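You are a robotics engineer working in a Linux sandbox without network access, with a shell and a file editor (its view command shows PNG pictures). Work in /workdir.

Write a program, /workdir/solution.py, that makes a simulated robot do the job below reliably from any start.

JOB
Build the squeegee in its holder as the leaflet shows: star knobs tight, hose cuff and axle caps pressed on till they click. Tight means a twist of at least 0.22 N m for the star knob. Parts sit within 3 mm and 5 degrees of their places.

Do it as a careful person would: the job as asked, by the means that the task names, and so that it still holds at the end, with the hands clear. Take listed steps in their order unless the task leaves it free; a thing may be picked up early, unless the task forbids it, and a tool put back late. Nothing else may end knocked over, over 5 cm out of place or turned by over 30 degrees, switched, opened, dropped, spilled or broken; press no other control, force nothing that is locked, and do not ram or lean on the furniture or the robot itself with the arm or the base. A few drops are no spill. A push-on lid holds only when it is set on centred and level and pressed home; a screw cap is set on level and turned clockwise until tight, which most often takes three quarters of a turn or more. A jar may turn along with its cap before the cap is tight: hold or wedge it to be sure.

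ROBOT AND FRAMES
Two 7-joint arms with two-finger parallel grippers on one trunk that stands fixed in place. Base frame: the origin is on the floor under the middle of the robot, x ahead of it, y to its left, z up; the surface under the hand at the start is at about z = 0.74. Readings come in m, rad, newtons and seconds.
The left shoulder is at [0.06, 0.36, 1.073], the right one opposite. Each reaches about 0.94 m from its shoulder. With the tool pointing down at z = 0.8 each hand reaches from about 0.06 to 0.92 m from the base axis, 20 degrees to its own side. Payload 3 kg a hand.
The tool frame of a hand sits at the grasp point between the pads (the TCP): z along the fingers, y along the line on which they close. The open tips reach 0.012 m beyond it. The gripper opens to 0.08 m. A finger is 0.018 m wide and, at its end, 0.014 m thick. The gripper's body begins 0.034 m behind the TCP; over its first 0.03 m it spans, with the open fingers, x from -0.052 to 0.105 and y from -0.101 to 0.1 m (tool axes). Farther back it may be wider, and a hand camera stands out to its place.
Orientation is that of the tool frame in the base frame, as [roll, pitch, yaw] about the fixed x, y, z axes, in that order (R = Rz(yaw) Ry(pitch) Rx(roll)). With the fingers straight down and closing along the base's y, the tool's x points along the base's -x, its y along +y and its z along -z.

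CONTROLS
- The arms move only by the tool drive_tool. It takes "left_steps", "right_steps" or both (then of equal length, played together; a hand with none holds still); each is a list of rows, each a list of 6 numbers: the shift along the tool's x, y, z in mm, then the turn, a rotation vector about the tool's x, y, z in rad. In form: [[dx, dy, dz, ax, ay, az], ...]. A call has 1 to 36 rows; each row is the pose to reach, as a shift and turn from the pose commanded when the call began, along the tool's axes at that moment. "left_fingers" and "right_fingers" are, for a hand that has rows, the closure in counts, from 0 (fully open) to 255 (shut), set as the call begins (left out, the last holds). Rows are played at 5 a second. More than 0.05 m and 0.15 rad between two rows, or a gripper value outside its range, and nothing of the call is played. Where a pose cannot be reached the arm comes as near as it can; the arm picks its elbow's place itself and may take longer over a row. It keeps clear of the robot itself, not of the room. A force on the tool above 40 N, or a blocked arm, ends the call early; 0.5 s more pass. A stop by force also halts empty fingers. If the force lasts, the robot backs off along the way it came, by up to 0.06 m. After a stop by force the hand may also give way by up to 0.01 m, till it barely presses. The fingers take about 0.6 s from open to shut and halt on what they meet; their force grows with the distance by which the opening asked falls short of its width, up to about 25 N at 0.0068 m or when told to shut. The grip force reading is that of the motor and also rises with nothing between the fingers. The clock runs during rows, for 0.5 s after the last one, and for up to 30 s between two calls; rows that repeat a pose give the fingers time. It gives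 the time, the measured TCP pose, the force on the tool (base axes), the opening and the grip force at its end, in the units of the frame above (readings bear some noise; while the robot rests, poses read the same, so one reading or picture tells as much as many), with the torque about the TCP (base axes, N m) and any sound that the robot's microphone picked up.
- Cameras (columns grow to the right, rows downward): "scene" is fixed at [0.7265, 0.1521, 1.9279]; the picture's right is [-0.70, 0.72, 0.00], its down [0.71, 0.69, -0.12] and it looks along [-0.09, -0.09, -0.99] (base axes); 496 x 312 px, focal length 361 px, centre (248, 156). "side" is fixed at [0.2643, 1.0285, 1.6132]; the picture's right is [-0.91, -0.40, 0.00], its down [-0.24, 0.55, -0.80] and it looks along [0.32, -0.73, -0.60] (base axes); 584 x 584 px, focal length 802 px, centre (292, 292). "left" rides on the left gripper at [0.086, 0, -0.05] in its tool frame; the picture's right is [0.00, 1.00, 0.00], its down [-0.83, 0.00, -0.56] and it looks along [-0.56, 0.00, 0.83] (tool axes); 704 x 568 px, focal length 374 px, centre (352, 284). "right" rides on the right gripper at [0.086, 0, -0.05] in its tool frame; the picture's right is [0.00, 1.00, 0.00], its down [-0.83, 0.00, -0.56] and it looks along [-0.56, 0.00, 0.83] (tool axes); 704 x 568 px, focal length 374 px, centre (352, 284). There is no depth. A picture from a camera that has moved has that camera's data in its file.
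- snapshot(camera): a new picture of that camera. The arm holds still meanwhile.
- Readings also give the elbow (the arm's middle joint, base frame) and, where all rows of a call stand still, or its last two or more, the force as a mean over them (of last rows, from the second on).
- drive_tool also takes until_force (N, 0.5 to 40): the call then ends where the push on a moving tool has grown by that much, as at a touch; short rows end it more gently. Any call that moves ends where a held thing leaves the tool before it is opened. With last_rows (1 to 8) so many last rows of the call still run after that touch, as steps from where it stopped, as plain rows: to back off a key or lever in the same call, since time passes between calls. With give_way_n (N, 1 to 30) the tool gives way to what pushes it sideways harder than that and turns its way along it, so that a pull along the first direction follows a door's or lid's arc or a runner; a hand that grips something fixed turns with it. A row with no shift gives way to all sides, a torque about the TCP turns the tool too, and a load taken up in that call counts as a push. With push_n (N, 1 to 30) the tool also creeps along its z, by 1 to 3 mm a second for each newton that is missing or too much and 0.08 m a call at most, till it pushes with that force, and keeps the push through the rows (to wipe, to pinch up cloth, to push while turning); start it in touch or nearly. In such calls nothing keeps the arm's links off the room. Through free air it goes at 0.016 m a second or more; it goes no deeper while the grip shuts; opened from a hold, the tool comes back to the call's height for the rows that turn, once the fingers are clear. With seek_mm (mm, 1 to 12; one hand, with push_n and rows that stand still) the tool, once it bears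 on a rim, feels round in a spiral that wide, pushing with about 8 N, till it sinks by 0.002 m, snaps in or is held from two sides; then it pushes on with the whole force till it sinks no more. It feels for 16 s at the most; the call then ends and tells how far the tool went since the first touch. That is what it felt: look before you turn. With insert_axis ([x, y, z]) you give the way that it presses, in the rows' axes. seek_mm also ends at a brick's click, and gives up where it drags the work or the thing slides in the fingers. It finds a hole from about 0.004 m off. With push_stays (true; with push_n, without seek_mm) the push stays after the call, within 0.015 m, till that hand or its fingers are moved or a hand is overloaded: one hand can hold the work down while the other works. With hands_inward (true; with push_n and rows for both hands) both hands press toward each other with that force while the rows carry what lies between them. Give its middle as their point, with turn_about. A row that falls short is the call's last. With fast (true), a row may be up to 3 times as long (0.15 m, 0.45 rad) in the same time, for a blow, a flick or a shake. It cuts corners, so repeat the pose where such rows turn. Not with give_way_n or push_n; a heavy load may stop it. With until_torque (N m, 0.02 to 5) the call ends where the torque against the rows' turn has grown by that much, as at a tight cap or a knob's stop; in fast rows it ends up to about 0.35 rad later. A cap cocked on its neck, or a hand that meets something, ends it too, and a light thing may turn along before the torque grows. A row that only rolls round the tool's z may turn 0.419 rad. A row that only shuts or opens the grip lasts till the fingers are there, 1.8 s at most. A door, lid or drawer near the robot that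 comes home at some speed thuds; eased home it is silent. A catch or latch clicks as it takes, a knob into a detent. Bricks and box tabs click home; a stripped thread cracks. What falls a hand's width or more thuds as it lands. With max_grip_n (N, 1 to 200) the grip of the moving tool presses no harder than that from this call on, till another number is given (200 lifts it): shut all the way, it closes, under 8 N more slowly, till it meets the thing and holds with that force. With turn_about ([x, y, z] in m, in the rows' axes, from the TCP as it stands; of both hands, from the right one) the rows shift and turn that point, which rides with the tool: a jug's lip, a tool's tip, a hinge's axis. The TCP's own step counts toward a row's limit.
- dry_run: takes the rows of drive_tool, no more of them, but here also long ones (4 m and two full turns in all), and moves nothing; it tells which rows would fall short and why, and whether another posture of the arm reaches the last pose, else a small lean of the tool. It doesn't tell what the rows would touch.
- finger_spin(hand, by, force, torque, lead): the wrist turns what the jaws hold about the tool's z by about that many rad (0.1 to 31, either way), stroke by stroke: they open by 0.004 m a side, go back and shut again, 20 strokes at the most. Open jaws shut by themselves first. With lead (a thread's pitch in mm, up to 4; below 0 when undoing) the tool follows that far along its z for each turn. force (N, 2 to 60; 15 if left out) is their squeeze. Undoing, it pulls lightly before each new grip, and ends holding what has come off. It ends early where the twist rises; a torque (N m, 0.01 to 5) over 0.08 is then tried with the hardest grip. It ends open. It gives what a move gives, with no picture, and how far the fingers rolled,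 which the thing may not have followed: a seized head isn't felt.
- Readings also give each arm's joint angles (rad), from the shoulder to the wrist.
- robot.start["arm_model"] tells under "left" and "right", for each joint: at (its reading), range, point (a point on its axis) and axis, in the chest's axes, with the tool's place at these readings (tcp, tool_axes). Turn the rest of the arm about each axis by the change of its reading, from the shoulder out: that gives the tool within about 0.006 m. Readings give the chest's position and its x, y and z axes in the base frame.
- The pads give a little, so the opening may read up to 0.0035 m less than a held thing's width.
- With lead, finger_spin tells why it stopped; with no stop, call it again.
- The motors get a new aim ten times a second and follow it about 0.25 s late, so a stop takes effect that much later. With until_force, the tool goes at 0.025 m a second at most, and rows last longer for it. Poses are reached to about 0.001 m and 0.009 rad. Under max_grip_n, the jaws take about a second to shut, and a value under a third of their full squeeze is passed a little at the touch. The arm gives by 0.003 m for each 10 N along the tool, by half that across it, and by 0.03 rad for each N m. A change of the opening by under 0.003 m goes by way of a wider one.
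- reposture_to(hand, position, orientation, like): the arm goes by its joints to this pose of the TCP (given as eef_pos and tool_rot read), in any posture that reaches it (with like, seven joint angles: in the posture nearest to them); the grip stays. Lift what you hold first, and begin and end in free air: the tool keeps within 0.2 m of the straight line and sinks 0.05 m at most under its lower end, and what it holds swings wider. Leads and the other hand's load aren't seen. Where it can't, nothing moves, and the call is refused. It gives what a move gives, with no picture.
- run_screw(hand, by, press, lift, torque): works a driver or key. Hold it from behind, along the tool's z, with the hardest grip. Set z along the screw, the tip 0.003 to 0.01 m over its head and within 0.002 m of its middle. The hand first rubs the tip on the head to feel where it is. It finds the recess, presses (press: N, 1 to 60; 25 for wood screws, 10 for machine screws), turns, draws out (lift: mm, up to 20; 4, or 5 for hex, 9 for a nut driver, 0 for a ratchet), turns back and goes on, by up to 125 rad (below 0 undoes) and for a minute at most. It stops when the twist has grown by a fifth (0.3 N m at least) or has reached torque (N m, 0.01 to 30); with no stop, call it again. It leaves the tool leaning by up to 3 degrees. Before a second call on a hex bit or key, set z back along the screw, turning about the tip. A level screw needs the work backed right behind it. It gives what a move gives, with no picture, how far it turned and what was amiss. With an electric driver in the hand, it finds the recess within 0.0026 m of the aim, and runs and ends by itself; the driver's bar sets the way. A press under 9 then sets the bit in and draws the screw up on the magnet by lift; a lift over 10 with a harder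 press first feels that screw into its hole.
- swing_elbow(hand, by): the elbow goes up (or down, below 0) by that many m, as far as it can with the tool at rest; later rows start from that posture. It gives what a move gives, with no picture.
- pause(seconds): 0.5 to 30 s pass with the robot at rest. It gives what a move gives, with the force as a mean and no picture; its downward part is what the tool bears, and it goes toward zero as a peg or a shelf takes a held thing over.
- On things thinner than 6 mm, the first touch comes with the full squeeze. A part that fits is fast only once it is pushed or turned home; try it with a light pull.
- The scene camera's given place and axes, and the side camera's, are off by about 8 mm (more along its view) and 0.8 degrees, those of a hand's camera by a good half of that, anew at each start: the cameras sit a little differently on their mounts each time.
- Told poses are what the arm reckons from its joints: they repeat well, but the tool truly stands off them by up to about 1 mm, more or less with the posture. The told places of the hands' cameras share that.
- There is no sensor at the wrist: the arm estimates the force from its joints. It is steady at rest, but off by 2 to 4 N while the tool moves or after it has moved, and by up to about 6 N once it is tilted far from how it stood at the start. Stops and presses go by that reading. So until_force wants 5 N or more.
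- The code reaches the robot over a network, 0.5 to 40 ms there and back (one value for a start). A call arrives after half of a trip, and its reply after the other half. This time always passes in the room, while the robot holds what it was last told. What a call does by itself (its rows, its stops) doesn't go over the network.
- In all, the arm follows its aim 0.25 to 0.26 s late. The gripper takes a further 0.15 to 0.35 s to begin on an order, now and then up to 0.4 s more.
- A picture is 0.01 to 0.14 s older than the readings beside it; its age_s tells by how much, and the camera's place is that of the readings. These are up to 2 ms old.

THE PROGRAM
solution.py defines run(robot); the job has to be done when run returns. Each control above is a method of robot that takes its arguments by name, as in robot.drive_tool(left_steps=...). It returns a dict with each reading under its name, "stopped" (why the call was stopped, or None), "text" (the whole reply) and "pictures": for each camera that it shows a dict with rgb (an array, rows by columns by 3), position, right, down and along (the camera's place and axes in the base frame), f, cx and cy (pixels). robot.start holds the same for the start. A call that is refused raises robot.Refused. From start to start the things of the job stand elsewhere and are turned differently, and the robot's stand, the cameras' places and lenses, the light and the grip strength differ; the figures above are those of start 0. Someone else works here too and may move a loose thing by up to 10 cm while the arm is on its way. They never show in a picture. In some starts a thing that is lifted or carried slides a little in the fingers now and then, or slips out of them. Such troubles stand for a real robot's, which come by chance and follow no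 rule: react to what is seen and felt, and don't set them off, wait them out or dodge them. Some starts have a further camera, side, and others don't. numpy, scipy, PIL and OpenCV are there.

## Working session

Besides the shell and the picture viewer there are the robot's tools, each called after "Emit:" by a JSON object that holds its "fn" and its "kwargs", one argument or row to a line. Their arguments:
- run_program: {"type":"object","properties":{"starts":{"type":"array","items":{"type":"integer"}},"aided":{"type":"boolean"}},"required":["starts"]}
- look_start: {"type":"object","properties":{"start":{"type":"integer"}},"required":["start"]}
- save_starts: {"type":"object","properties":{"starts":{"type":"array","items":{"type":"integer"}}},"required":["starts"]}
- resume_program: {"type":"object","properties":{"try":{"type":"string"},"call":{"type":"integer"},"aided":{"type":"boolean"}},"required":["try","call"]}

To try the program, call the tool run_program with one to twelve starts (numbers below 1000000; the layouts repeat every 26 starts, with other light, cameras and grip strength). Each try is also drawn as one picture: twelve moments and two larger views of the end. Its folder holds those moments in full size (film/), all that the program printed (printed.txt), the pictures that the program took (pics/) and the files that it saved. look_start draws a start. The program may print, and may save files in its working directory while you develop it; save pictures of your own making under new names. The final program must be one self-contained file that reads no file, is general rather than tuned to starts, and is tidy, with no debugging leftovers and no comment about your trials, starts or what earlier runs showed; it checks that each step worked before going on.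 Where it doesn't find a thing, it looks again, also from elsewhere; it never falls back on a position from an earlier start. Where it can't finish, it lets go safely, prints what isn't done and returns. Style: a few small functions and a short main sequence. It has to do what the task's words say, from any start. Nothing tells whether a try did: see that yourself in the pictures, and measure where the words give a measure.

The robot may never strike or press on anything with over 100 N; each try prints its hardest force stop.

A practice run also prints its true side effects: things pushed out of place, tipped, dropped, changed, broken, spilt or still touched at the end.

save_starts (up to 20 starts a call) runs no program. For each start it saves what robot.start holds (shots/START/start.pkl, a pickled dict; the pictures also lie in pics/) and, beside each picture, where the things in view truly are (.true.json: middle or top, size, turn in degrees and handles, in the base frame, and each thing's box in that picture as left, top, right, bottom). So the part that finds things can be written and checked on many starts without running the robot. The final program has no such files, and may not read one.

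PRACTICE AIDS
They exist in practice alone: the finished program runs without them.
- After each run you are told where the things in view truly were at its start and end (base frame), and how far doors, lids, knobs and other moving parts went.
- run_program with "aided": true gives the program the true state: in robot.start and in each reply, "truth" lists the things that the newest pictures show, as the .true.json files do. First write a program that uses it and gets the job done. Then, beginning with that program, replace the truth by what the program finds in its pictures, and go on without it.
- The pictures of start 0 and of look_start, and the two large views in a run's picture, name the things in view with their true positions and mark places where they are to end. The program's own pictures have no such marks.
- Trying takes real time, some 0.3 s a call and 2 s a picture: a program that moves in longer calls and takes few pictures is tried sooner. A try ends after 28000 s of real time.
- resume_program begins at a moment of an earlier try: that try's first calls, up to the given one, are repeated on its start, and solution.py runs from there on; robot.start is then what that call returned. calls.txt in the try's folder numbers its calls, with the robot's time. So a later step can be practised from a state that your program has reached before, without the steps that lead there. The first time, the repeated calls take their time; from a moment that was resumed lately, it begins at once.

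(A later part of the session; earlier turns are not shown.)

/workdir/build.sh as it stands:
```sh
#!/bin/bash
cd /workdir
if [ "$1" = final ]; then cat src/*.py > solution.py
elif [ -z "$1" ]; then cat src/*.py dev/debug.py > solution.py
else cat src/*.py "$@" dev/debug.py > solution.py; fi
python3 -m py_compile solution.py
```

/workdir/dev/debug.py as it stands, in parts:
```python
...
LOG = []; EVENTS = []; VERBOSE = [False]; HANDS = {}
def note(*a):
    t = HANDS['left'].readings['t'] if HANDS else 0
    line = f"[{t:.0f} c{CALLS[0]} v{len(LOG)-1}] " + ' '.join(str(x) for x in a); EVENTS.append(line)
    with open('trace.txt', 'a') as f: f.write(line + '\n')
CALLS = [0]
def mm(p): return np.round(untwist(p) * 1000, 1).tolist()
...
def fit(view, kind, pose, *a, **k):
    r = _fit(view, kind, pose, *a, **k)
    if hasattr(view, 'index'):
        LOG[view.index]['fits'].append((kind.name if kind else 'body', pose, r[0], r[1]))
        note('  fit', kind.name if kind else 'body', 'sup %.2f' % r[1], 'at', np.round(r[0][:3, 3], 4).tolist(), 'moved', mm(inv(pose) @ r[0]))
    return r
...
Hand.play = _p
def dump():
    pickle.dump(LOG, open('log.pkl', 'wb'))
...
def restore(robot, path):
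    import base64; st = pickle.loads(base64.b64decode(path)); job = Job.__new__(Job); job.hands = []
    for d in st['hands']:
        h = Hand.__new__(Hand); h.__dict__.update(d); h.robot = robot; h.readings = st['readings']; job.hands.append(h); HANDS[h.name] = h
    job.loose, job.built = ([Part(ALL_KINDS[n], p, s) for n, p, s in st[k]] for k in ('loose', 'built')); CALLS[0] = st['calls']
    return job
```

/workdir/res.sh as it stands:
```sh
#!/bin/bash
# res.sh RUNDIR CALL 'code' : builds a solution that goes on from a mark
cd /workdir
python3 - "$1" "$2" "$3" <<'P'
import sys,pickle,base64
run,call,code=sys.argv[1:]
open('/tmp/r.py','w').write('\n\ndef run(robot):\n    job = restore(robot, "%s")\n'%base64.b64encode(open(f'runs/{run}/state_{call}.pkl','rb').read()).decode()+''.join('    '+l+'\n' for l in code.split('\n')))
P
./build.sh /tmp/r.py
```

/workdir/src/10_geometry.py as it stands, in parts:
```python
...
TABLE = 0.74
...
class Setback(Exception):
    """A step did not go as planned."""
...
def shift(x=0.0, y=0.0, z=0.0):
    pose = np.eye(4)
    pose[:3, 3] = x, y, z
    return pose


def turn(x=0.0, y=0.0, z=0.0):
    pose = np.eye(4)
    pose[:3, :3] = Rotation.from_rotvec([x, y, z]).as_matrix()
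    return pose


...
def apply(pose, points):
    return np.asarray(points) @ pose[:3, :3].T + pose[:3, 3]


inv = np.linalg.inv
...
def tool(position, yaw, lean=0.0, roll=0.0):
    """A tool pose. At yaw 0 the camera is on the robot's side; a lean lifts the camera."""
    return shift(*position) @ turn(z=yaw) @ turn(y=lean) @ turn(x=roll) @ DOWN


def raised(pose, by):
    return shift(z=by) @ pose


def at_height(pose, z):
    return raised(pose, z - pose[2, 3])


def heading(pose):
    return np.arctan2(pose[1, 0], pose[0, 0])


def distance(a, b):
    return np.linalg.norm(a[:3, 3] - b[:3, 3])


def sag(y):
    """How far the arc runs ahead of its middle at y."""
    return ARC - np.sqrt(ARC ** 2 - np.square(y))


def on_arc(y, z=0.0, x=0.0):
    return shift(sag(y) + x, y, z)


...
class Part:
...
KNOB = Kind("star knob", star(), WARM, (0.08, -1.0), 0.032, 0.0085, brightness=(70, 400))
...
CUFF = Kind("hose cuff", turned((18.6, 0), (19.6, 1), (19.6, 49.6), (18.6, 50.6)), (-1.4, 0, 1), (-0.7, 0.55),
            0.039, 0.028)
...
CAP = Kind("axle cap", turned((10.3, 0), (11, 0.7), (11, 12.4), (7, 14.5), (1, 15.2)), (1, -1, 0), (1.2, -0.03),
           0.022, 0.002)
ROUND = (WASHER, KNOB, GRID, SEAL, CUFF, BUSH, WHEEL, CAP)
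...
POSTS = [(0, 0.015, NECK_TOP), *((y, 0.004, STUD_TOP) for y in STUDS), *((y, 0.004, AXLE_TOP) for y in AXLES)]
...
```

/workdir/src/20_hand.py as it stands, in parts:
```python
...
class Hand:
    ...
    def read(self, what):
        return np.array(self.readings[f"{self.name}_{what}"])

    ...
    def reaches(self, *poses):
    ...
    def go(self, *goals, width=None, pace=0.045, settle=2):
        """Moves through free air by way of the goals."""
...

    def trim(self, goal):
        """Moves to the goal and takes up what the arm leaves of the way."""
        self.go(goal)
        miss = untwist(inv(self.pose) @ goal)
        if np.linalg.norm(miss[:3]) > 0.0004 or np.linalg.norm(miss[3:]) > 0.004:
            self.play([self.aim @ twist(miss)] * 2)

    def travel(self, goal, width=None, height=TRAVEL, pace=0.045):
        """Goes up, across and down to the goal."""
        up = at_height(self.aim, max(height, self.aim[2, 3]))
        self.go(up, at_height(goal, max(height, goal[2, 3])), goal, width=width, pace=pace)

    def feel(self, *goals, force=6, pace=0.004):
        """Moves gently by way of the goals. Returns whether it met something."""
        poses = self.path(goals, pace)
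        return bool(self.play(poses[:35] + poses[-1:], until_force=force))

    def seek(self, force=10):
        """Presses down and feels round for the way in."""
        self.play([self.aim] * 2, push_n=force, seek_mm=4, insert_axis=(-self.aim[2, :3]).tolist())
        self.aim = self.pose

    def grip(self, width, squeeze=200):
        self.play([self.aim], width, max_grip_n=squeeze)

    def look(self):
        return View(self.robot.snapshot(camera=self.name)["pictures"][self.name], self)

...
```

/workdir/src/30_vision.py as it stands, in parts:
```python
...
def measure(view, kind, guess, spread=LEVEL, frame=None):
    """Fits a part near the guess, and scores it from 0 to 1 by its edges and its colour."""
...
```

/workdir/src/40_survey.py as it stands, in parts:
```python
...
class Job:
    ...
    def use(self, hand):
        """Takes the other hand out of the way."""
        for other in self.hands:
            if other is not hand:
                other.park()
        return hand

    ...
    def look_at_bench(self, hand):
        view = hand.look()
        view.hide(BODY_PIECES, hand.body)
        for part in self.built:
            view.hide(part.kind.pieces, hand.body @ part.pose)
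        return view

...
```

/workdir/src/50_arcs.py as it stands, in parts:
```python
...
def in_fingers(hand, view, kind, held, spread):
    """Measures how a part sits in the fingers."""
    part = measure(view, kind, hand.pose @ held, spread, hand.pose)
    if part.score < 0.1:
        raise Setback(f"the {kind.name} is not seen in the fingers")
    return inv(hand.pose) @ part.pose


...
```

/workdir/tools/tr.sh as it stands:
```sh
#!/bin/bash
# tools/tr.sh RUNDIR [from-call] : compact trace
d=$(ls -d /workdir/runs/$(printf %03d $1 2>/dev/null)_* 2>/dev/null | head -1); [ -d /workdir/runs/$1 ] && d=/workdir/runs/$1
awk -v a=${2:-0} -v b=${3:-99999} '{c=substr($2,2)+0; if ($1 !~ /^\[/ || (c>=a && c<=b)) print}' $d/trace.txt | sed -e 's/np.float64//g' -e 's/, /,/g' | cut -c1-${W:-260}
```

```bash
cd /workdir && W=240 tools/tr.sh 011_start13 69; python3 tools/off.py 11 4 0.56 2:6
```

```text
[146 c69 v1]   fit clamp cover sup 0.69 at [0.7047,0.0118,0.7401] moved [-1.3,1.7,0.1,0.0,0.0,-4.1]
[146 c69 v1]   fit clamp cover sup 0.72 at [0.7048,0.0117,0.7401] moved [0.1,-0.1,0.1,0.0,0.0,-0.3]
[151 c70 v1] l travel>go 19 w>0.0800  p [0.716,0.1097,0.8195] miss [0.8,0.3,0.4,-1.9,0.8,-0.4] F [-1.9,2.4,0.9] T [-0.25,-0.08,0.01] w 0.08 0.0 
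[151 c71 v2]   fit clamp cover sup 0.79 at [0.7058,0.0113,0.741] moved [1.0,-0.3,0.9,0.0,0.0,1.5]
[153 c72 v2] l pick_arc>go 7 w>0.0750  p [0.7062,0.0131,0.7813] miss [0.4,0.7,0.4,1.0,1.5,-5.5] F [0.9,3.3,1.5] T [-0.27,0.0,0.02] w 0.075 0.1 
[155 c73 v2] l pick_arc>feel 8  {'until_force': 6} p [0.7065,0.013,0.756] miss [0.7,0.6,0.1,1.0,1.5,-5.5] F [0.7,2.9,1.2] T [-0.38,0.07,0.1] w 0.075 0.1 
[157 c74 v2] l pick_arc>grip 1 w>0.0000 {'max_grip_n': 200} p [0.7063,0.0131,0.7562] miss [0.5,0.7,0.3,1.0,0.4,1.9] F [0.1,2.7,0.7] T [-0.21,0.19,-0.1] w 0.0559 35.7 
[160 c75 v2] l travel>go 14   p [0.8515,0.0023,0.8652] miss [0.3,0.4,0.3,3.6,1.6,0.0] F [-0.9,1.3,-2.4] T [-0.14,0.04,-0.11] w 0.0559 36.2 
[160 c75 v2] MARK cover hover 75
[160 c76 v3]   fit clamp cover sup 0.69 at [0.8563,0.0003,0.8498] moved [0.5,-0.3,-1.0,-0.3,-3.6,-1.9]
[160 c76 v3] held [-0.5,-0.0,1.6,-2.5,-1.3,4.9] tilt 0.3
[161 c77 v3] l trim>go 3   p [0.8506,0.0022,0.8603] miss [0.1,0.0,0.6,1.8,-1.8,-1.9] F [0.7,0.8,-0.3] T [0.05,0.33,-0.08] w 0.0559 35.7 
[162 c78 v3] l fit_cover>trim 2   p [0.8505,0.0023,0.8594] miss [0.1,0.1,0.3,3.7,-3.6,-3.8] F [1.0,0.4,-0.5] T [0.09,0.36,-0.03] w 0.0559 35.8 
[165 c79 v3] l fit_cover>feel 11  {'until_force': 6} p [0.8507,0.0024,0.8406] miss [0.2,0.2,-0.1,3.8,-2.0,-1.9] F [0.5,1.0,-1.7] T [0.01,0.23,0.07] w 0.0559 35.7 
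[166 c81 v4] l fit_cover>grip 1 w>0.0700 {'max_grip_n': 200} p [0.8508,0.0024,0.8409] miss [0.3,0.2,0.2,3.8,-2.0,-1.9] F [-0.1,0.8,1.4] T [0.02,0.2,0.11] w 0.0701 0.0 
[167 c82 v4] l fit_cover>go 4   p [0.8506,0.0023,0.8908] miss [0.1,0.1,0.1,3.8,-2.0,-1.9] F [-0.2,1.2,0.3] T [-0.06,-0.02,-0.25] w 0.0701 0.0 
[167 c83 v5] MARK cover 83
```

View /tmp/a.png

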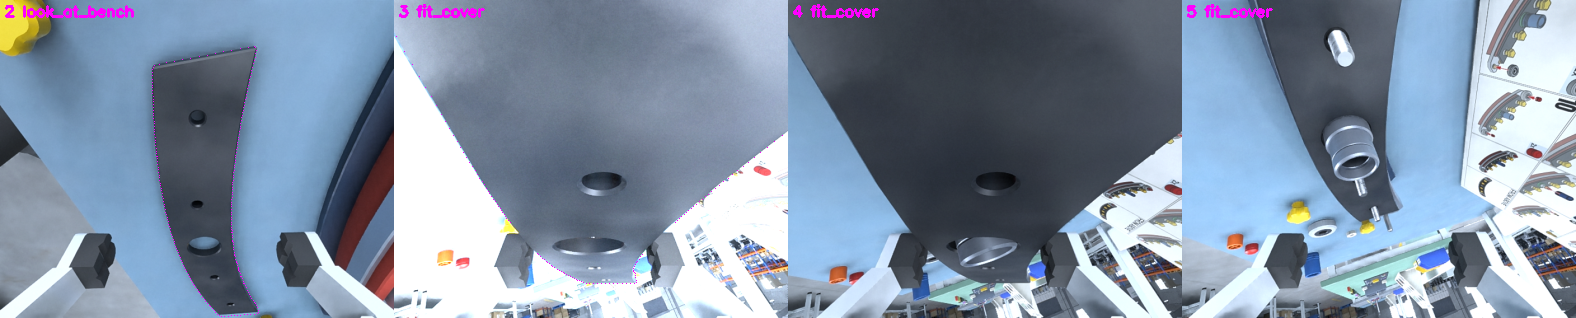

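```bash
cd /workdir && cat > src/45_plan.py <<'E'


# ---------------------------------------------------------------- choosing a grip

LEANS = np.arange(0.1, 0.81, 0.1)
YAWS = np.arange(-12, 13) * np.pi / 12


def hand_points(opening):
    """Points on the underside of a hand, in the tool frame."""
    a = opening * 500
    slabs = [(-9, 9, a, a + 13.5, z) for z in (12, 3, -6)] + [(-10, 10, a + 8, a + 20, -14), (-10, 10, a + 8, a + 27, -22)]
    slabs += [(-16, 16, 0, 101, -34), (-21, 21, 0, 101, -50), (-30, 30, 0, 101, -66), (-52, -30, 0, 16, -44),
              (72, 105, 0, 20, -47)]
    return np.array([(x, side * y, z) for x0, x1, y0, y1, z in slabs for side in (-1, 1)
                     for x in np.linspace(x0, x1, 5) for y in np.linspace(y0, y1, int((y1 - y0) / 6) + 2)]) / 1000


def columns(pose, radius, top, half_length=0.0):
    """Upright columns (x, y, radius, top) that cover a round thing or an arc."""
    span = max(half_length - radius, 0)
    y = np.linspace(-span, span, int(span / 0.005) + 1)
    return [(*point[:2], radius, point[2]) for point in apply(pose, np.c_[sag(y), y, top + 0 * y])]


def obstacles(job, hand, but=None):
    body = hand.body
    found = columns(body, 0.032, 0, 0.225) + columns(body, 0.043, -0.042, 0.2)
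    for y, radius, top in POSTS:
        found += columns(body @ on_arc(y), radius, top)
    for part in job.loose + [Part(part.kind, body @ part.pose) for part in job.built]:
        kind = part.kind
        if part is not but:
            found += (columns(part.pose, kind.radius, kind.height) if kind in ROUND
                      else columns(part.pose, kind.grip_width / 2, kind.height, 0.17))
    return np.array(found)


def clearance(points, pose, things):
    """The least gap between a hand and the things; passing just over one counts as 4 mm."""
    points = apply(pose, points)
    things = things[np.linalg.norm(things[:, :2] - pose[:2, 3], axis=1) < 0.17]
    points = points[points[:, 2] < things[:, 3].max(initial=0) + 0.01]
    beside = np.linalg.norm(points[:, None, :2] - things[:, :2], axis=-1) - things[:, 2]
    return np.maximum(beside, points[:, 2:] - things[:, 3] + 0.004).min(initial=0.014)


def round_grip(kind, place, yaw, lean):
    """The tool pose with the middle of the pads on the axis of a part that stands at this place."""
    height = kind.grip_height + 0.009 * (np.cos(lean) + abs(np.sin(lean)))
    return tool(place[:3, 3] + [0, 0, height], yaw, lean) @ shift(z=-0.003)


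@dataclass
class Stance:
    cost: float
    pose: np.ndarray = None
    opening: float = 0.0
    drop: float = 0.0


def best_stance(hand, kind, place, things, lean, yaws, options):
    """The best way to have the fingers round a part; options are (play, drop, cost)."""
    best, facing = Stance(np.inf), hand.facing(place[:3, 3])
    poses = [(round_grip(kind, place, facing + yaw, lean), 0.3 * (1 - np.cos(yaw))) for yaw in yaws]
    poses = [(pose, cost) for pose, cost in poses if hand.reaches(pose)]
    for play, drop, extra in options:
        points = hand_points(kind.grip_width + play)
        for pose, cost in poses:
            if cost + extra < best.cost:
                gap = clearance(points, raised(pose, drop), things)
                cost += extra + 150 * max(0.0045 - gap, 0) + 600 * max(0.002 - gap, 0)
                if cost < best.cost:
                    best = Stance(cost, raised(pose, drop), kind.grip_width + play, drop)
    return best


def pick_stance(hand, part, things, lean):
    yaws = YAWS
    if part.kind is KNOB:
        yaws = heading(part.pose) - np.pi / 2 - hand.facing(part.pose[:3, 3]) + np.arange(10) * np.pi / 5
    return best_stance(hand, part.kind, part.pose, things, lean, yaws, [(0.016, 0, 0), (0.008, 0, 0.3)])


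def put_stance(hand, kind, place, things, lean):
    drops = (0,) if kind in (KNOB, CUFF, CAP) else (0, 0.004, 0.008, 0.012)
    return best_stance(hand, kind, place, things, lean, YAWS, [(0.006, drop, 60 * drop) for drop in drops])


def plan_carry(job, part, place_for):
    """The hand and the lean with which a part is best carried, and what that costs."""
    plans = []
    for hand in job.hands:
        things = obstacles(job, hand, part)
        for lean in LEANS:
            cost = lean + pick_stance(hand, part, things, lean).cost
            if cost < min((plan[0] for plan in plans), default=np.inf):
                plans.append((cost + put_stance(hand, part.kind, place_for(hand), things, lean).cost, hand, lean))
    return min(plans, key=lambda plan: plan[0], default=(np.inf, None, None))


def free_place(job, but=None):
    """The emptiest place on the bench that both hands reach."""
    things = obstacles(job, job.hands[0], but)
    places = [shift(x, y, TABLE) for x in np.arange(0.61, 0.69, 0.02) for y in np.arange(-0.1, 0.11, 0.02)]
    return max(places, key=lambda place: np.min(np.linalg.norm(things[:, :2] - place[:2, 3], axis=1) - things[:, 2]))
E
cat > src/60_round.py <<'E'


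# ---------------------------------------------------------------- the round parts

def pick_round(job, hand, part, lean):
    """Looks at a round part from close by, grips it and checks the grip. Returns how it is held."""
    kind = part.kind
    stance = pick_stance(hand, part, obstacles(job, hand, part), lean)
    job.use(hand).travel(raised(stance.pose, 0.045), width=stance.opening)
    view = job.look_at_bench(hand)
    job.loose.remove(part)
    part = measure(view, kind, part.pose)
    if part.score < 0.3:
        raise Setback(f"a {kind.name} is not where it was")
    part.pose = at_height(part.pose, TABLE)
    stance = pick_stance(hand, part, obstacles(job, hand), lean)
    if stance.pose is None:
        raise Setback(f"a {kind.name} is out of reach")
    hand.trim(raised(stance.pose, kind.height - kind.grip_height + 0.004), width=stance.opening)
    if hand.feel(stance.pose) and hand.pose[2, 3] > stance.pose[2, 3] + 0.003:
        raise Setback(f"the fingers struck something by the {kind.name}")
    hand.grip(0, kind.squeeze)
    if abs(hand.width - kind.grip_width) > 0.005:
        raise Setback(f"the fingers missed the {kind.name}")
    held = inv(hand.pose) @ part.pose
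    offset = 0.0016 * np.cos(5 * heading(inv(part.pose) @ hand.pose @ turn(z=np.pi / 2))) if kind is KNOB else 0
    return shift(y=-offset - held[1, 3]) @ held


def holding_at(pose, held, place):
    """The tool pose, turned as the given one, that brings the held part's foot to a place."""
    return shift(*(place[:3, 3] - (pose @ held)[:3, 3])) @ pose


def set_on(job, hand, kind, held, lean, seat, post):
    """Brings the held part over a post of this height and lowers it to its seat."""
    place = hand.body @ seat
    stance = put_stance(hand, kind, place, obstacles(job, hand), lean)
    rise = post - seat[2, 3]
    hand.travel(raised(stance.pose, rise + 0.012), pace=0.035)
    before = held
    held = in_fingers(hand, hand.look(), kind, held, (0.002, 0.0004, 0.001, 0.005, 0.02, 0.02))
    note("held", mm(held @ inv(before)), "cost", round(stance.cost, 2), "drop", stance.drop, "lean", lean)
    goal = holding_at(stance.pose, held, place)
    hand.trim(raised(goal, rise + 0.003))
    for _ in range(3):
        met = hand.feel(raised(hand.aim, goal[2, 3] + stance.drop - hand.aim[2, 3]), pace=0.002)
        note("down", met, mm(inv(place) @ hand.pose @ held)[:3])
        if not met or hand.pose[2, 3] < goal[2, 3] + stance.drop + 0.002:
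            break
        hand.seek()
    return held, stance


def let_go(hand, opening):
    hand.grip(max(opening, hand.width + 0.005))
    hand.go(raised(hand.aim, 0.05))


def carry(job, kind, seat, post):
    """Fetches the leftmost loose part of a kind and sets it on, by way of the bench if need be."""
    for _ in range(2):
        part = max((part for part in job.loose if part.kind is kind), key=lambda part: part.pose[1, 3])
        cost, hand, lean = plan_carry(job, part, lambda hand: hand.body @ seat)
        note("plan", kind.name, np.round(part.pose[:2, 3], 3), round(cost, 2), hand and hand.name, lean)
        if cost < 2.5:
            break
        place = free_place(job, part)
        cost, hand, lean = plan_carry(job, part, lambda hand: place)
        note("relay", np.round(place[:2, 3], 3), round(cost, 2), hand and hand.name, lean)
        held = pick_round(job, hand, part, lean)
        stance = put_stance(hand, kind, place, obstacles(job, hand), lean)
        hand.travel(raised(stance.pose, 0.008), pace=0.035)
        hand.feel(raised(stance.pose, -0.001), pace=0.002)
        job.loose.append(Part(kind, at_height(hand.pose @ held, TABLE), part.score))
        let_go(hand, stance.opening)
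    held = pick_round(job, hand, part, lean)
    return hand, lean, *set_on(job, hand, kind, held, lean, seat, post)


def fit_loose(job, kind, seat, post):
    """Sets on a part that only has to rest on its seat."""
    hand, lean, held, stance = carry(job, kind, seat, post)
    let_go(hand, stance.opening)
    part = measure(hand.look(), kind, hand.body @ seat, (0.001, 0.001, 0.005, 0.01, 0.01, 0.2))
    note("seated", round(part.score, 2), mm(inv(hand.body @ seat) @ part.pose))
    job.built.append(Part(kind, seat))
E
python3 - <<'E'
s=open('/workdir/src/20_hand.py').read()
s=s.replace('''    def trim(self, goal):
        """Moves to the goal and takes up what the arm leaves of the way."""
        self.go(goal)
''','''    def trim(self, goal, width=None):
        """Moves to the goal and takes up what the arm leaves of the way."""
        self.go(goal, width=width)
''')
open('/workdir/src/20_hand.py','w').write(s)
E
./res.sh 011_start13 83 'for y in STUDS:
    fit_loose(job, WASHER, on_arc(y, 0.018), STUD_TOP); mark(job,"washer")'; tail -2 runs/011_start13/calls.txt
```

```text
82 167.3 s drive_tool
83 167.3 s snapshot
```

Emit:
{"fn": "resume_program", "kwargs": {
  "try": "011_start13",
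  "call": 83
}}

```text
start 13: the program ran to its end; ended at 276 s after 62 calls; force stops 0; side effects: none; picture: runs/012_start13/film.png
truly, at the start (base frame, m): notched rubber strip middle [0.707, 0.0, 0.764], turned -90.0 degrees; plain rubber strip middle [0.662, 0.0, 0.764], turned -90.0 degrees; clamp cover middle [0.788, 0.011, 0.744], turned -94.0 degrees; thick washer middle [0.847, 0.213, 0.744], turned 169.0 degrees; thick washer middle [0.727, 0.393, 0.744], turned -31.0 degrees; thick washer middle [0.866, -0.272, 0.744], turned -151.0 degrees; thick washer middle [0.827, -0.414, 0.744], turned 71.0 degrees; flanged bush middle [0.827, 0.449, 0.75], turned -114.0 degrees; bumper wheel middle [0.735, 0.265, 0.748], turned 138.0 degrees; flanged bush middle [0.696, -0.413, 0.75], turned -80.0 degrees; bumper wheel middle [0.779, -0.312, 0.748], turned -148.0 degrees; neck seal middle [0.834, 0.361, 0.744], turned 57.0 degrees; debris grid middle [0.648, -0.255, 0.749], turned 101.0 degrees; star knob middle [0.729, 0.45, 0.753], turned -43.0 degrees; star knob middle [0.653, 0.216, 0.753], turned -104.0 degrees; star knob middle [0.766, -0.204, 0.753], turned 102.0 degrees
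truly, at the end (base frame, m): notched rubber strip middle [0.889, 0.001, 0.777], turned -90.0 degrees; plain rubber strip middle [0.845, 0.001, 0.777], turned -90.0 degrees; clamp cover middle [0.867, -0.001, 0.805], turned -90.0 degrees; thick washer middle [0.859, 0.06, 0.814], turned 174.0 degrees; thick washer middle [0.871, 0.135, 0.814], turned -49.0 degrees; thick washer middle [0.858, -0.06, 0.814], turned -151.0 degrees; thick washer middle [0.871, -0.136, 0.814], turned 92.0 degrees; flanged bush middle [0.827, 0.449, 0.75], turned -114.0 degrees; bumper wheel middle [0.735, 0.265, 0.748], turned 138.0 degrees; flanged bush middle [0.696, -0.413, 0.75], turned -80.0 degrees; bumper wheel middle [0.779, -0.312, 0.748], turned -148.0 degrees; neck seal middle [0.834, 0.361, 0.744], turned 57.0 degrees; debris grid middle [0.648, -0.255, 0.749], turned 101.0 degrees; star knob middle [0.729, 0.45, 0.753], turned -43.0 degrees; star knob middle [0.653, 0.216, 0.753], turned -104.0 degrees; star knob middle [0.766, -0.204, 0.753], turned 102.0 degrees
mark washer 96; mark washer 112; mark washer 129; mark washer 145; real s 280 cpu 2
```

```bash
cd /workdir && W=330 tools/tr.sh 012_start13 | grep -E "plan|relay|held|down|seated|seek|grip 1 w>0.0000|stopped"; SZ=300 python3 tools/off.py 12 6 1.6
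```

```text
[167 c83 v-1] plan thick washer [0.726 0.393] 0.3 left 0.30000000000000004
[177 c89 v0] l pick_round>grip 1 w>0.0000 {'max_grip_n': 200} p [0.7259,0.3937,0.7557] miss [0.6,0.5,1.1,-0.5,3.0,-1.5] F [-1.5,1.4,2.3] T [-0.17,0.01,-0.02] w 0.0226 36.0 
[181 c91 v1] held [0.5,-0.4,-0.4,0.8,-4.0,3.2] cost 0.0 drop 0 lean 0.30000000000000004
[185 c93 v1] down False [0.6,-0.2,1.2]
[188 c96 v2] seated 0.91 [0.7,-0.3,2.3,0.4,0.7,22.3]
[188 c96 v2] plan thick washer [0.848 0.213] 1.0 left 0.6
[195 c102 v3] l pick_round>grip 1 w>0.0000 {'max_grip_n': 200} p [0.8446,0.2149,0.7553] miss [-0.4,0.1,-0.2,-1.4,-3.8,3.1] F [0.7,1.4,1.9] T [-0.12,0.19,-0.24] w 0.0228 36.3 
[199 c104 v4] held [0.3,-0.4,-0.6,0.7,-3.0,5.4] cost 0.0 drop 0 lean 0.6
[202 c107 v4] l set_on>feel 11  {'until_force': 6} p [0.8564,0.0606,0.8397] miss [0.2,0.3,15.8,-1.6,-1.5,6.4] F [-0.9,1.5,2.3] T [-0.08,0.05,-0.22] w 0.0228 36.3 stopped in row 4 (left hand): the force on the tool changed by as much as was asked; the commanded pose now lies on the row's line,as far along as the tool got
[202 c107 v4] down True [0.1,0.2,15.7]
[206 c108 v4] l set_on>seek 2  {'push_n': 10,'seek_mm': 4} p [0.8559,0.0605,0.8248] miss [-0.5,-0.1,-14.9,-3.2,-8.4,1.0] F [-0.8,1.7,2.9] T [-0.06,0.16,-0.15] w 0.0228 36.3 the left tool went since the first touch: [-0.0006,0.0001,-0.0148] | stopped in row 2 (left hand): it sank and bears again,or is held from two sides; the com
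[207 c109 v4] down False [-0.2,0.1,0.9]
[209 c112 v5] seated 0.68 [-0.7,0.4,0.1,0.6,-0.2,-9.9]
[209 c112 v5] plan thick washer [ 0.867 -0.269] 0.31 right 0.30000000000000004
[222 c119 v6] r pick_round>grip 1 w>0.0000 {'max_grip_n': 200} p [0.8644,-0.2724,0.7552] miss [-0.1,-0.4,0.6,-1.4,-0.6,1.1] F [-1.5,-0.2,0.9] T [0.03,-0.24,0.08] w 0.0223 36.0 
[226 c121 v7] held [0.2,-0.3,-0.5,0.4,0.9,1.6] cost 0.0 drop 0 lean 0.30000000000000004
[230 c124 v7] r set_on>feel 11  {'until_force': 6} p [0.857,-0.0592,0.84] miss [-0.7,-0.5,14.4,-0.3,0.9,2.3] F [-0.5,-1.6,2.5] T [0.09,-0.12,-0.13] w 0.0223 36.2 stopped in row 5 (right hand): the force on the tool changed by as much as was asked; the commanded pose now lies on the row's line,as far along as the tool got
[230 c124 v7] down True [-0.3,-0.4,14.3]
[233 c125 v7] r set_on>seek 2  {'push_n': 10,'seek_mm': 4} p [0.8561,-0.0597,0.8251] miss [-0.9,-0.5,-14.9,0.2,-3.1,-0.3] F [-0.7,-0.2,0.4] T [0.15,-0.08,-0.06] w 0.0223 36.3 the right tool went since the first touch: [-0.0015,-0.0005,-0.015] | stopped in row 2 (right hand): it sank and bears again,or is held from two sides; the
[234 c126 v7] down False [-1.2,-1.0,-0.5]
[237 c129 v8] seated 0.84 [0.1,-0.8,1.9,0.5,0.3,-5.9]
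[237 c129 v8] plan thick washer [ 0.828 -0.412] 0.3 right 0.30000000000000004
[245 c135 v9] r pick_round>grip 1 w>0.0000 {'max_grip_n': 200} p [0.8257,-0.4126,0.7549] miss [0.0,-0.1,0.3,2.2,-4.2,-1.2] F [-1.5,0.6,3.9] T [-0.11,0.09,0.11] w 0.0228 35.7 
[250 c137 v10] held [0.9,-0.1,-1.1,0.1,-4.9,0.2] cost 0.0 drop 0 lean 0.30000000000000004
[254 c140 v10] r set_on>feel 11  {'until_force': 6} p [0.8692,-0.1344,0.8392] miss [1.0,-0.9,14.6,1.7,-8.9,-1.8] F [0.2,-1.5,0.5] T [0.26,0.01,-0.03] w 0.0228 36.2 stopped in row 6 (right hand): the force on the tool changed by as much as was asked; the commanded pose now lies on the row's line,as far along as the tool got
[254 c140 v10] down True [0.1,-0.8,14.6]
[272 c141 v10] r set_on>seek 2  {'push_n': 10,'seek_mm': 4} p [0.8696,-0.136,0.825] miss [0.4,-1.6,-14.2,-1.8,5.7,20.9] F [0.4,3.4,6.6] T [0.14,-0.1,0.01] w 0.0228 36.3 the right tool went since the first touch: [0.0005,-0.0017,0.0]
[273 c142 v10] down False [0.3,-2.4,0.4]
[276 c145 v11] seated 0.91 [0.7,-2.0,1.8,0.9,0.0,-12.6]
```

View /tmp/a.png

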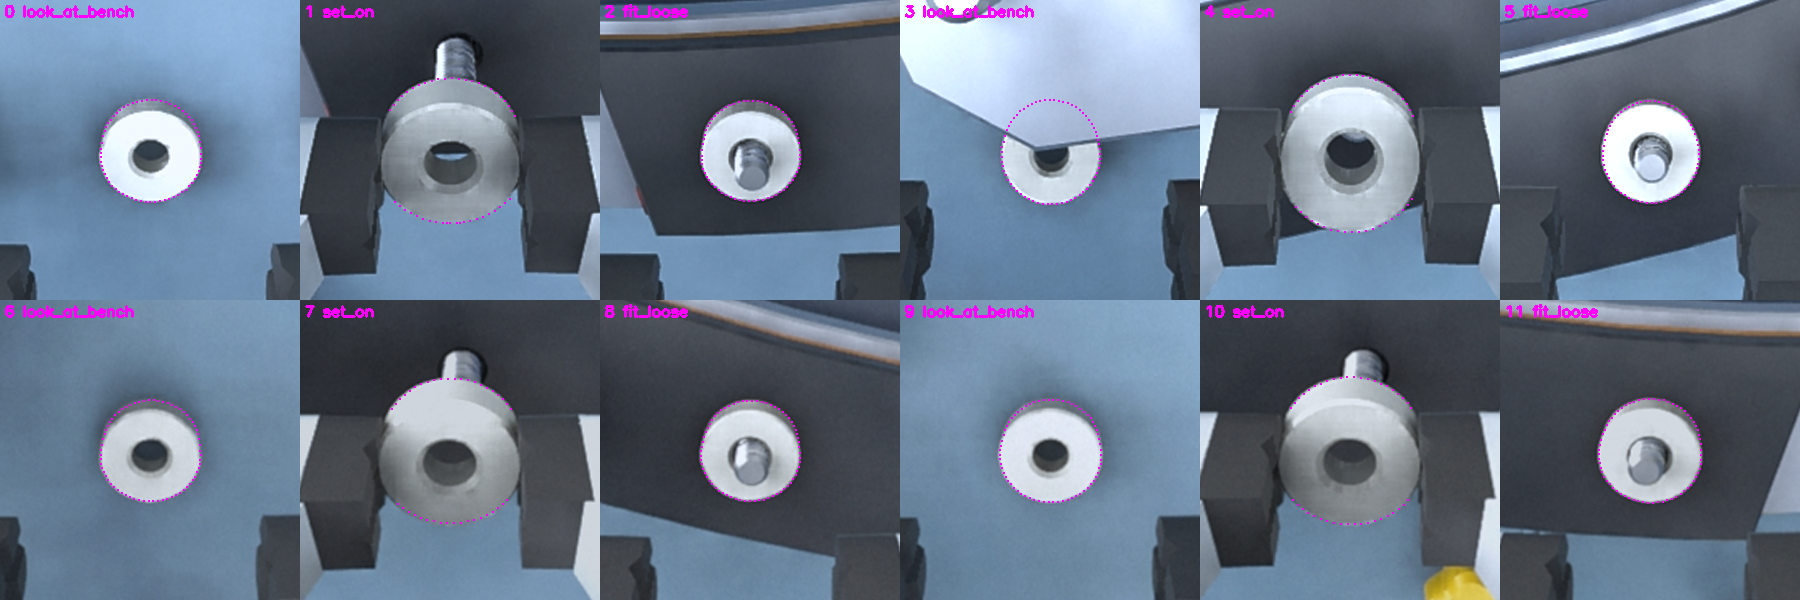

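```bash
cd /workdir && python3 - <<'E'
s=open('/workdir/src/45_plan.py').read()
s=s.replace('''    drops = (0,) if kind in (KNOB, CUFF, CAP) else (0, 0.004, 0.008, 0.012)
    return best_stance(hand, kind, place, things, lean, YAWS, [(0.006, drop, 60 * drop) for drop in drops])
''','''    drops, yaws = (0,) if kind in (KNOB, CUFF, CAP) else (0, 0.004, 0.008, 0.012), YAWS
    if kind is KNOB and place[2, 3] > TABLE:
        facing = hand.facing(place[:3, 3])
        yaws = [yaw for yaw in np.arange(0, 1.3, 0.05) if hand.reaches(round_grip(kind, place, facing + yaw - STROKE, lean))]
    return best_stance(hand, kind, place, things, lean, yaws, [(0.006, drop, 60 * drop) for drop in drops])
''').replace("YAWS = np.arange(-12, 13) * np.pi / 12\n","YAWS = np.arange(-12, 13) * np.pi / 12\nSTROKE = 2 * np.pi / 5      # from one lobe of a knob to the next\n")
open('/workdir/src/45_plan.py','w').write(s)
s=open('/workdir/src/60_round.py').read()
s=s.replace('''        if not met or hand.pose[2, 3] < goal[2, 3] + stance.drop + 0.002:
            break
        hand.seek()
''','''        if not met or hand.pose[2, 3] < goal[2, 3] + stance.drop + 0.002:
            break
        hand.seek()
        if kind is KNOB:
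            break
''')
open('/workdir/src/60_round.py','w').write(s)
E
./res.sh 012_start13 145 'seat = on_arc(STUDS[0], 0.026)
hand, lean, held, stance = carry(job, KNOB, seat, STUD_TOP)
mark(job, "knob on")
hand.look()
axis = shift(*(hand.pose @ held)[:3, 3])
start = raised(hand.pose, -0.001)
for k in range(14):
    rows = [axis @ turn(z=-a) @ inv(axis) @ raised(start, -0.00025 * (k + a / STROKE)) for a in np.linspace(0, STROKE, 11)]
    e = hand.play(rows[1:] + rows[-1:], until_torque=0.3)
    note("stroke", k, e and e[:60], mm(inv(hand.body @ seat) @ hand.pose @ held))
    if e: break
    hand.play(rows[-1:] * 3 + rows[-2::-1], 0.042)
    hand.grip(0)
hand.look()
let_go(hand, 0.045)
hand.look()'
```

```text
(no output)
```

Emit:
{"fn": "resume_program", "kwargs": {
  "try": "012_start13",
  "call": 145
}}

```text
start 13: the program ran to its end; ended at 402 s after 59 calls; force stops 0; side effects: none; picture: runs/013_start13/film.png
truly, at the start (base frame, m): notched rubber strip middle [0.707, 0.0, 0.764], turned -90.0 degrees; plain rubber strip middle [0.662, 0.0, 0.764], turned -90.0 degrees; clamp cover middle [0.788, 0.011, 0.744], turned -94.0 degrees; thick washer middle [0.847, 0.213, 0.744], turned 169.0 degrees; thick washer middle [0.727, 0.393, 0.744], turned -31.0 degrees; thick washer middle [0.866, -0.272, 0.744], turned -151.0 degrees; thick washer middle [0.827, -0.414, 0.744], turned 71.0 degrees; flanged bush middle [0.827, 0.449, 0.75], turned -114.0 degrees; bumper wheel middle [0.735, 0.265, 0.748], turned 138.0 degrees; flanged bush middle [0.696, -0.413, 0.75], turned -80.0 degrees; bumper wheel middle [0.779, -0.312, 0.748], turned -148.0 degrees; neck seal middle [0.834, 0.361, 0.744], turned 57.0 degrees; debris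 grid middle [0.648, -0.255, 0.749], turned 101.0 degrees; star knob middle [0.729, 0.45, 0.753], turned -43.0 degrees; star knob middle [0.653, 0.216, 0.753], turned -104.0 degrees; star knob middle [0.766, -0.204, 0.753], turned 102.0 degrees
truly, at the end (base frame, m): notched rubber strip middle [0.889, 0.001, 0.777], turned -90.0 degrees; plain rubber strip middle [0.845, 0.001, 0.777], turned -90.0 degrees; clamp cover middle [0.867, -0.001, 0.805], turned -90.0 degrees; thick washer middle [0.859, 0.059, 0.814], turned 174.0 degrees; thick washer middle [0.871, 0.135, 0.814], turned -50.0 degrees; thick washer middle [0.858, -0.06, 0.814], turned -152.0 degrees; thick washer middle [0.87, -0.136, 0.814], turned 90.0 degrees; flanged bush middle [0.827, 0.449, 0.75], turned -114.0 degrees; bumper wheel middle [0.735, 0.265, 0.748], turned 138.0 degrees; flanged bush middle [0.696, -0.413, 0.75], turned -80.0 degrees; bumper wheel middle [0.779, -0.312, 0.748], turned -148.0 degrees; neck seal middle [0.834, 0.361, 0.744], turned 57.0 degrees; debris grid middle [0.648, -0.255, 0.749], turned 101.0 degrees; star knob middle [0.871, 0.135, 0.835], turned 53.0 degrees; star knob middle [0.653, 0.216, 0.753], turned -104.0 degrees; star knob middle [0.766, -0.204, 0.753], turned 102.0 degrees
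mark knob on 157; real s 401 cpu 1
```

```bash
cd /workdir; W=400 tools/tr.sh 013_start13 145 162 | grep -v "fit "; W=200 tools/tr.sh 013_start13 163 | grep -E "stroke|until_torque" | sed -e 's/.*until_torque...0.3}//' ; SZ=400 python3 tools/off.py 13 5 1.6; tail -3 runs/013_start13/printed.txt; head -3 runs/013_start13/calls.txt
```

```text
[276 c145 v-1] plan star knob [0.728 0.45 ] 0.51 left 0.4
[264 c146 v-1] r travel>go 16   p [0.5029,-0.4481,1.0207] miss [-7.0,12.2,0.7,-0.1,-7.0,-19.7] F [-0.8,-0.8,0.4] T [0.11,-0.12,-0.03] w 0.0298 0.1 
[267 c147 v-1] l travel>go 12 w>0.0480  p [0.7282,0.4497,0.8093] miss [1.1,-0.5,1.2,0.8,-1.9,1.0] F [-1.0,0.7,1.9] T [-0.13,0.09,-0.16] w 0.0479 0.0 
[269 c149 v0] l trim>go 3 w>0.0480  p [0.727,0.4501,0.7844] miss [-0.2,-0.1,-0.2,-0.5,-0.1,2.3] F [-0.6,0.0,1.9] T [0.02,0.08,-0.25] w 0.0479 0.1 
[270 c150 v0] l pick_round>feel 7  {'until_force': 6} p [0.7265,0.45,0.7629] miss [-0.7,-0.2,-0.2,-0.5,-0.1,2.3] F [-0.5,-0.7,4.5] T [-0.02,0.18,-0.01] w 0.0479 0.0 
[272 c151 v0] l pick_round>grip 1 w>0.0000 {'max_grip_n': 200} p [0.7265,0.45,0.7628] miss [-0.7,-0.2,-0.3,-0.5,-0.1,2.3] F [-0.5,-0.5,4.3] T [-0.04,0.17,0.01] w 0.0336 35.7 
[276 c152 v0] l travel>go 19   p [0.8689,0.1346,0.8609] miss [-0.6,0.1,0.1,0.6,1.7,-1.1] F [-2.3,0.9,1.2] T [-0.05,-0.11,-0.15] w 0.0336 36.1 
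[276 c153 v1] held [-0.7,-1.5,0.5,2.6,-5.4,1.6] cost 0.11 drop 0 lean 0.4
[278 c154 v1] l trim>go 3   p [0.8689,0.1346,0.8524] miss [-0.5,0.1,0.1,0.6,1.7,-3.1] F [-2.8,-0.3,1.5] T [0.02,-0.22,-0.11] w 0.0336 35.6 
[279 c155 v1] l set_on>trim 2   p [0.8689,0.1346,0.8525] miss [-0.9,0.3,0.3,1.2,3.3,-6.2] F [-3.1,-0.5,1.4] T [0.01,-0.26,-0.09] w 0.0336 35.5 
[280 c156 v1] l set_on>feel 7  {'until_force': 6} p [0.8693,0.1337,0.8482] miss [-0.5,-0.6,7.4,2.4,1.7,-6.2] F [-2.0,0.6,2.8] T [-0.1,0.0,0.02] w 0.0336 36.0 stopped in row 4 (left hand): the force on the tool changed by as much as was asked; the commanded pose now lies on the row's line,as far along as the tool got
[280 c156 v1] down True [-0.1,-0.7,7.4]
[285 c157 v1] l set_on>seek 2  {'push_n': 10,'seek_mm': 4} p [0.8701,0.1333,0.8484] miss [0.8,-0.4,0.2,2.4,3.0,7.6] F [-4.2,0.4,1.7] T [-0.03,-0.18,-0.14] w 0.0336 36.0 the left tool went since the first touch: [0.0009,-0.0002,0.0001] | stopped in row 2 (left hand): it sank and bears again,or is held from two sides; the commanded pose is now the measured one
[285 c157 v1] MARK knob on 157
[288 c159 v2] l run>run 11  {'until_torque': 0.3} p [0.8696,0.1354,0.848] miss [-0.4,0.6,0.8,-7.4,4.1,-1.9] F [-3.0,2.3,4.3] T [-0.16,0.33,-0.22] w 0.0336 36.7 
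[288 c159 v2] stroke 0 None [0.1,-0.6,7.2,2.3,3.8,-314.7]
[292 c160 v2] l run>run 13 w>0.0420  p [0.8703,0.1332,0.8467] miss [0.2,-0.1,-0.7,-5.3,1.0,-1.6] F [-2.1,0.5,0.7] T [0.01,-0.1,-0.07] w 0.0415 0.1 
[294 c161 v2] l run>grip 1 w>0.0000 {'max_grip_n': 200} p [0.8701,0.1338,0.8472] miss [0.0,0.5,-0.2,-4.2,-0.6,-1.6] F [-2.9,0.9,0.8] T [-0.01,-0.1,-0.04] w 0.0336 35.1 
[296 c162 v2] l run>run 11  {'until_torque': 0.3} p [0.8699,0.135,0.8467] miss [-0.1,0.2,-0.2,-6.0,3.1,-1.2] F [-1.2,0.5,1.8] T [0.0,0.13,-0.17] w 0.0336 35.4 
[296 c162 v2] stroke 1 None [0.5,-1.0,5.9,3.9,3.0,-313.9]
 p [0.8698,0.1346,0.8459] miss [-0.2,-0.2,-0.8,-4.5,3.2,1.3] F [0.0,-0.6,2.3] T [0.04,0.11,-0.16] w 0.0338 35.6 
[304 c165 v2] stroke 2 None [0.4,-1.3,5.1,5.3,3.4,-311.5]
 p [0.8697,0.135,0.8457] miss [-0.3,0.2,-0.7,-3.2,-1.4,-1.1] F [-5.1,2.1,2.4] T [-0.09,0.11,-0.15] w 0.0339 36.0 
[312 c168 v2] stroke 3 None [0.4,-0.9,4.9,7.3,-0.9,-313.9]
 p [0.87,0.1345,0.8456] miss [-0.0,-0.3,-0.6,-2.4,3.0,-3.9] F [-1.4,1.2,0.2] T [-0.04,-0.19,-0.15] w 0.0338 35.9 
[320 c171 v2] stroke 4 None [0.6,-1.4,4.8,7.5,3.5,-316.7]
 p [0.8702,0.1347,0.8456] miss [0.2,-0.1,-0.3,-3.0,2.2,-1.9] F [-4.3,2.6,2.4] T [-0.06,0.19,-0.05] w 0.0336 35.9 
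[328 c174 v2] stroke 5 None [0.8,-1.2,4.8,7.0,2.6,-314.7]
 p [0.8701,0.1347,0.8453] miss [0.1,-0.1,-0.3,-7.5,4.1,0.1] F [-4.6,3.0,1.7] T [-0.36,0.17,-0.1] w 0.0336 36.2 
[337 c177 v2] stroke 6 None [0.6,-1.3,4.5,2.3,3.8,-312.7]
 p [0.8702,0.1344,0.8452] miss [0.2,-0.4,-0.2,-5.5,0.3,-3.3] F [-4.6,1.6,1.2] T [-0.14,0.04,-0.1] w 0.0338 36.2 
[345 c180 v2] stroke 7 None [0.8,-1.6,4.4,4.8,0.3,-316.1]
 p [0.8702,0.1345,0.8449] miss [0.2,-0.3,-0.3,-5.2,2.5,2.2] F [-2.3,0.6,2.3] T [-0.11,0.05,-0.25] w 0.0339 36.1 
[353 c183 v2] stroke 8 None [0.8,-1.4,4.1,4.7,2.6,-310.5]
 p [0.8703,0.1347,0.8448] miss [0.3,-0.1,-0.1,0.0,-0.0,-0.4] F [-2.8,2.8,2.1] T [0.02,0.26,-0.2] w 0.0338 35.9 
[361 c186 v2] stroke 9 None [0.9,-1.1,4.0,10.3,0.9,-313.1]
 p [0.8702,0.1343,0.8449] miss [0.2,-0.5,0.2,-7.5,-0.7,-2.8] F [-1.3,0.4,0.1] T [-0.1,-0.01,-0.01] w 0.0334 36.2 
[370 c189 v2] stroke 10 None [0.9,-1.7,4.1,2.9,-1.0,-315.5]
 p [0.8705,0.1344,0.8443] miss [0.5,-0.4,-0.1,-5.6,0.4,-0.4] F [-1.0,2.5,1.9] T [-0.56,0.26,-0.19] w 0.0338 35.8 
[378 c192 v2] stroke 11 None [1.1,-1.6,3.5,4.7,0.4,-313.1]
 p [0.871,0.1339,0.8452] miss [1.0,-0.9,1.0,-6.5,-2.7,-1.9] F [0.5,-1.1,4.0] T [0.11,0.14,-0.08] w 0.0339 35.9 
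[386 c195 v2] stroke 12 None [1.7,-2.1,4.4,4.3,-2.8,-314.7]
 p [0.8706,0.1342,0.8435] miss [0.6,-0.6,-0.4,-4.8,4.7,0.8] F [-2.0,2.7,1.1] T [-0.3,0.27,-0.11] w 0.0339 36.7 
[394 c198 v2] stroke 13 None [1.1,-1.7,2.7,4.8,4.8,-311.9]
mark knob on 157; real s 401 cpu 1
1 5.4 s drive_tool
2 10.8 s drive_tool
3 12.5 s drive_tool
```

View /tmp/a.png

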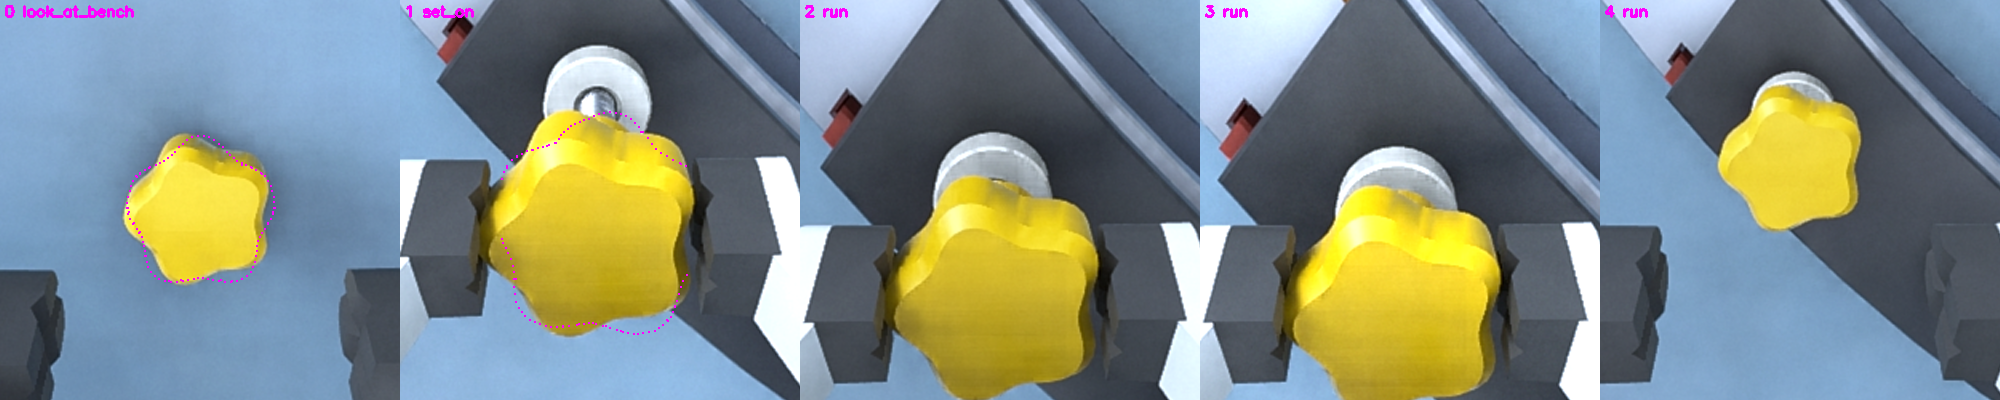

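```bash
cd /workdir
python3 - <<'E'
s=open('dev/debug.py').read()
s=s.replace('''line = f"[{t:.0f} c{CALLS[0]} v{len(LOG)-1}] "''','''line = f"[{t:.0f} c{CALLS[0]} v{len(LOG)-1} {time.time() - T0:.0f}] "''').replace("CALLS = [0]","CALLS = [0]; T0 = time.time()")
s=s.replace("h.readings = st['readings']; job","h.readings = st['readings']; h.readings.update({k: v for k, v in robot.start.items() if k in h.readings}); h.aim = h.pose if distance(h.aim, h.pose) > 0.0015 else h.aim; job")
s=s.replace('''def dump():''','''_measure = measure
def measure(view, kind, *a, **k):
    n = len(LOG[view.index]['fits']) if hasattr(view, 'index') else 0
    p = _measure(view, kind, *a, **k)
    if hasattr(view, 'index'):
        LOG[view.index]['fits'][n:] = [(kind.name, a[0], p.pose, p.score)]
    return p
def dump():''')
s=s.replace('''        note('  fit', kind''','''        if kind is None: note('  fit', kind''')
open('dev/debug.py','w').write(s)
E
./res.sh 012_start13 145 'seat = on_arc(STUDS[0], 0.026)
hand, lean, held, stance = carry(job, KNOB, seat, STUD_TOP)
axis = shift(*(hand.pose @ held)[:3, 3])
start = raised(hand.pose, -0.001)
rows = [axis @ turn(z=-a) @ inv(axis) @ start for a in np.linspace(0, STROKE, 11)]
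hand.play(rows[1:] + rows[-1:])
hand.grip(0.045)
hand.go(raised(hand.aim, 0.025))
mark(job, "knob on")
def tip(a, z): return shift(*(axis[:3, 3] + [0.008 * np.cos(a), 0.008 * np.sin(a), 0.026 + z])) @ tool((0, 0, 0), hand.facing(axis[:3, 3]), lean + 0.1, 0.25) @ shift(0.008, 0.0125, -0.0115)
hand.go(tip(0, 0.012), tip(0, 0.004), width=0)
hand.feel(tip(0, -0.006), force=5, pace=0.002)
z = hand.pose[2, 3] - tip(0, 0)[2, 3]
note("touch", z)
for k in range(2):
    hand.play([tip(-a, z - 0.002 - 0.00125 * (k + a / 2 / np.pi)) for a in np.arange(1, 13) * np.pi / 6])
    hand.look()
for k in range(6):
    z = hand.pose[2, 3] - tip(0, 0)[2, 3]
    note("z", z)
    try:
        hand.play([tip(-a, z) for a in np.arange(1, 13) * np.pi / 6], push_n=6, insert_axis=(-hand.aim[2, :3]).tolist())
    except robot.Refused as e:
        note(e); hand.play([tip(-a, z) for a in np.arange(1, 13) * np.pi / 6], push_n=6)
    hand.aim = hand.pose
hand.go(raised(hand.aim, 0.04), width=0.05)
hand.look()'
```

```text
(no output)
```

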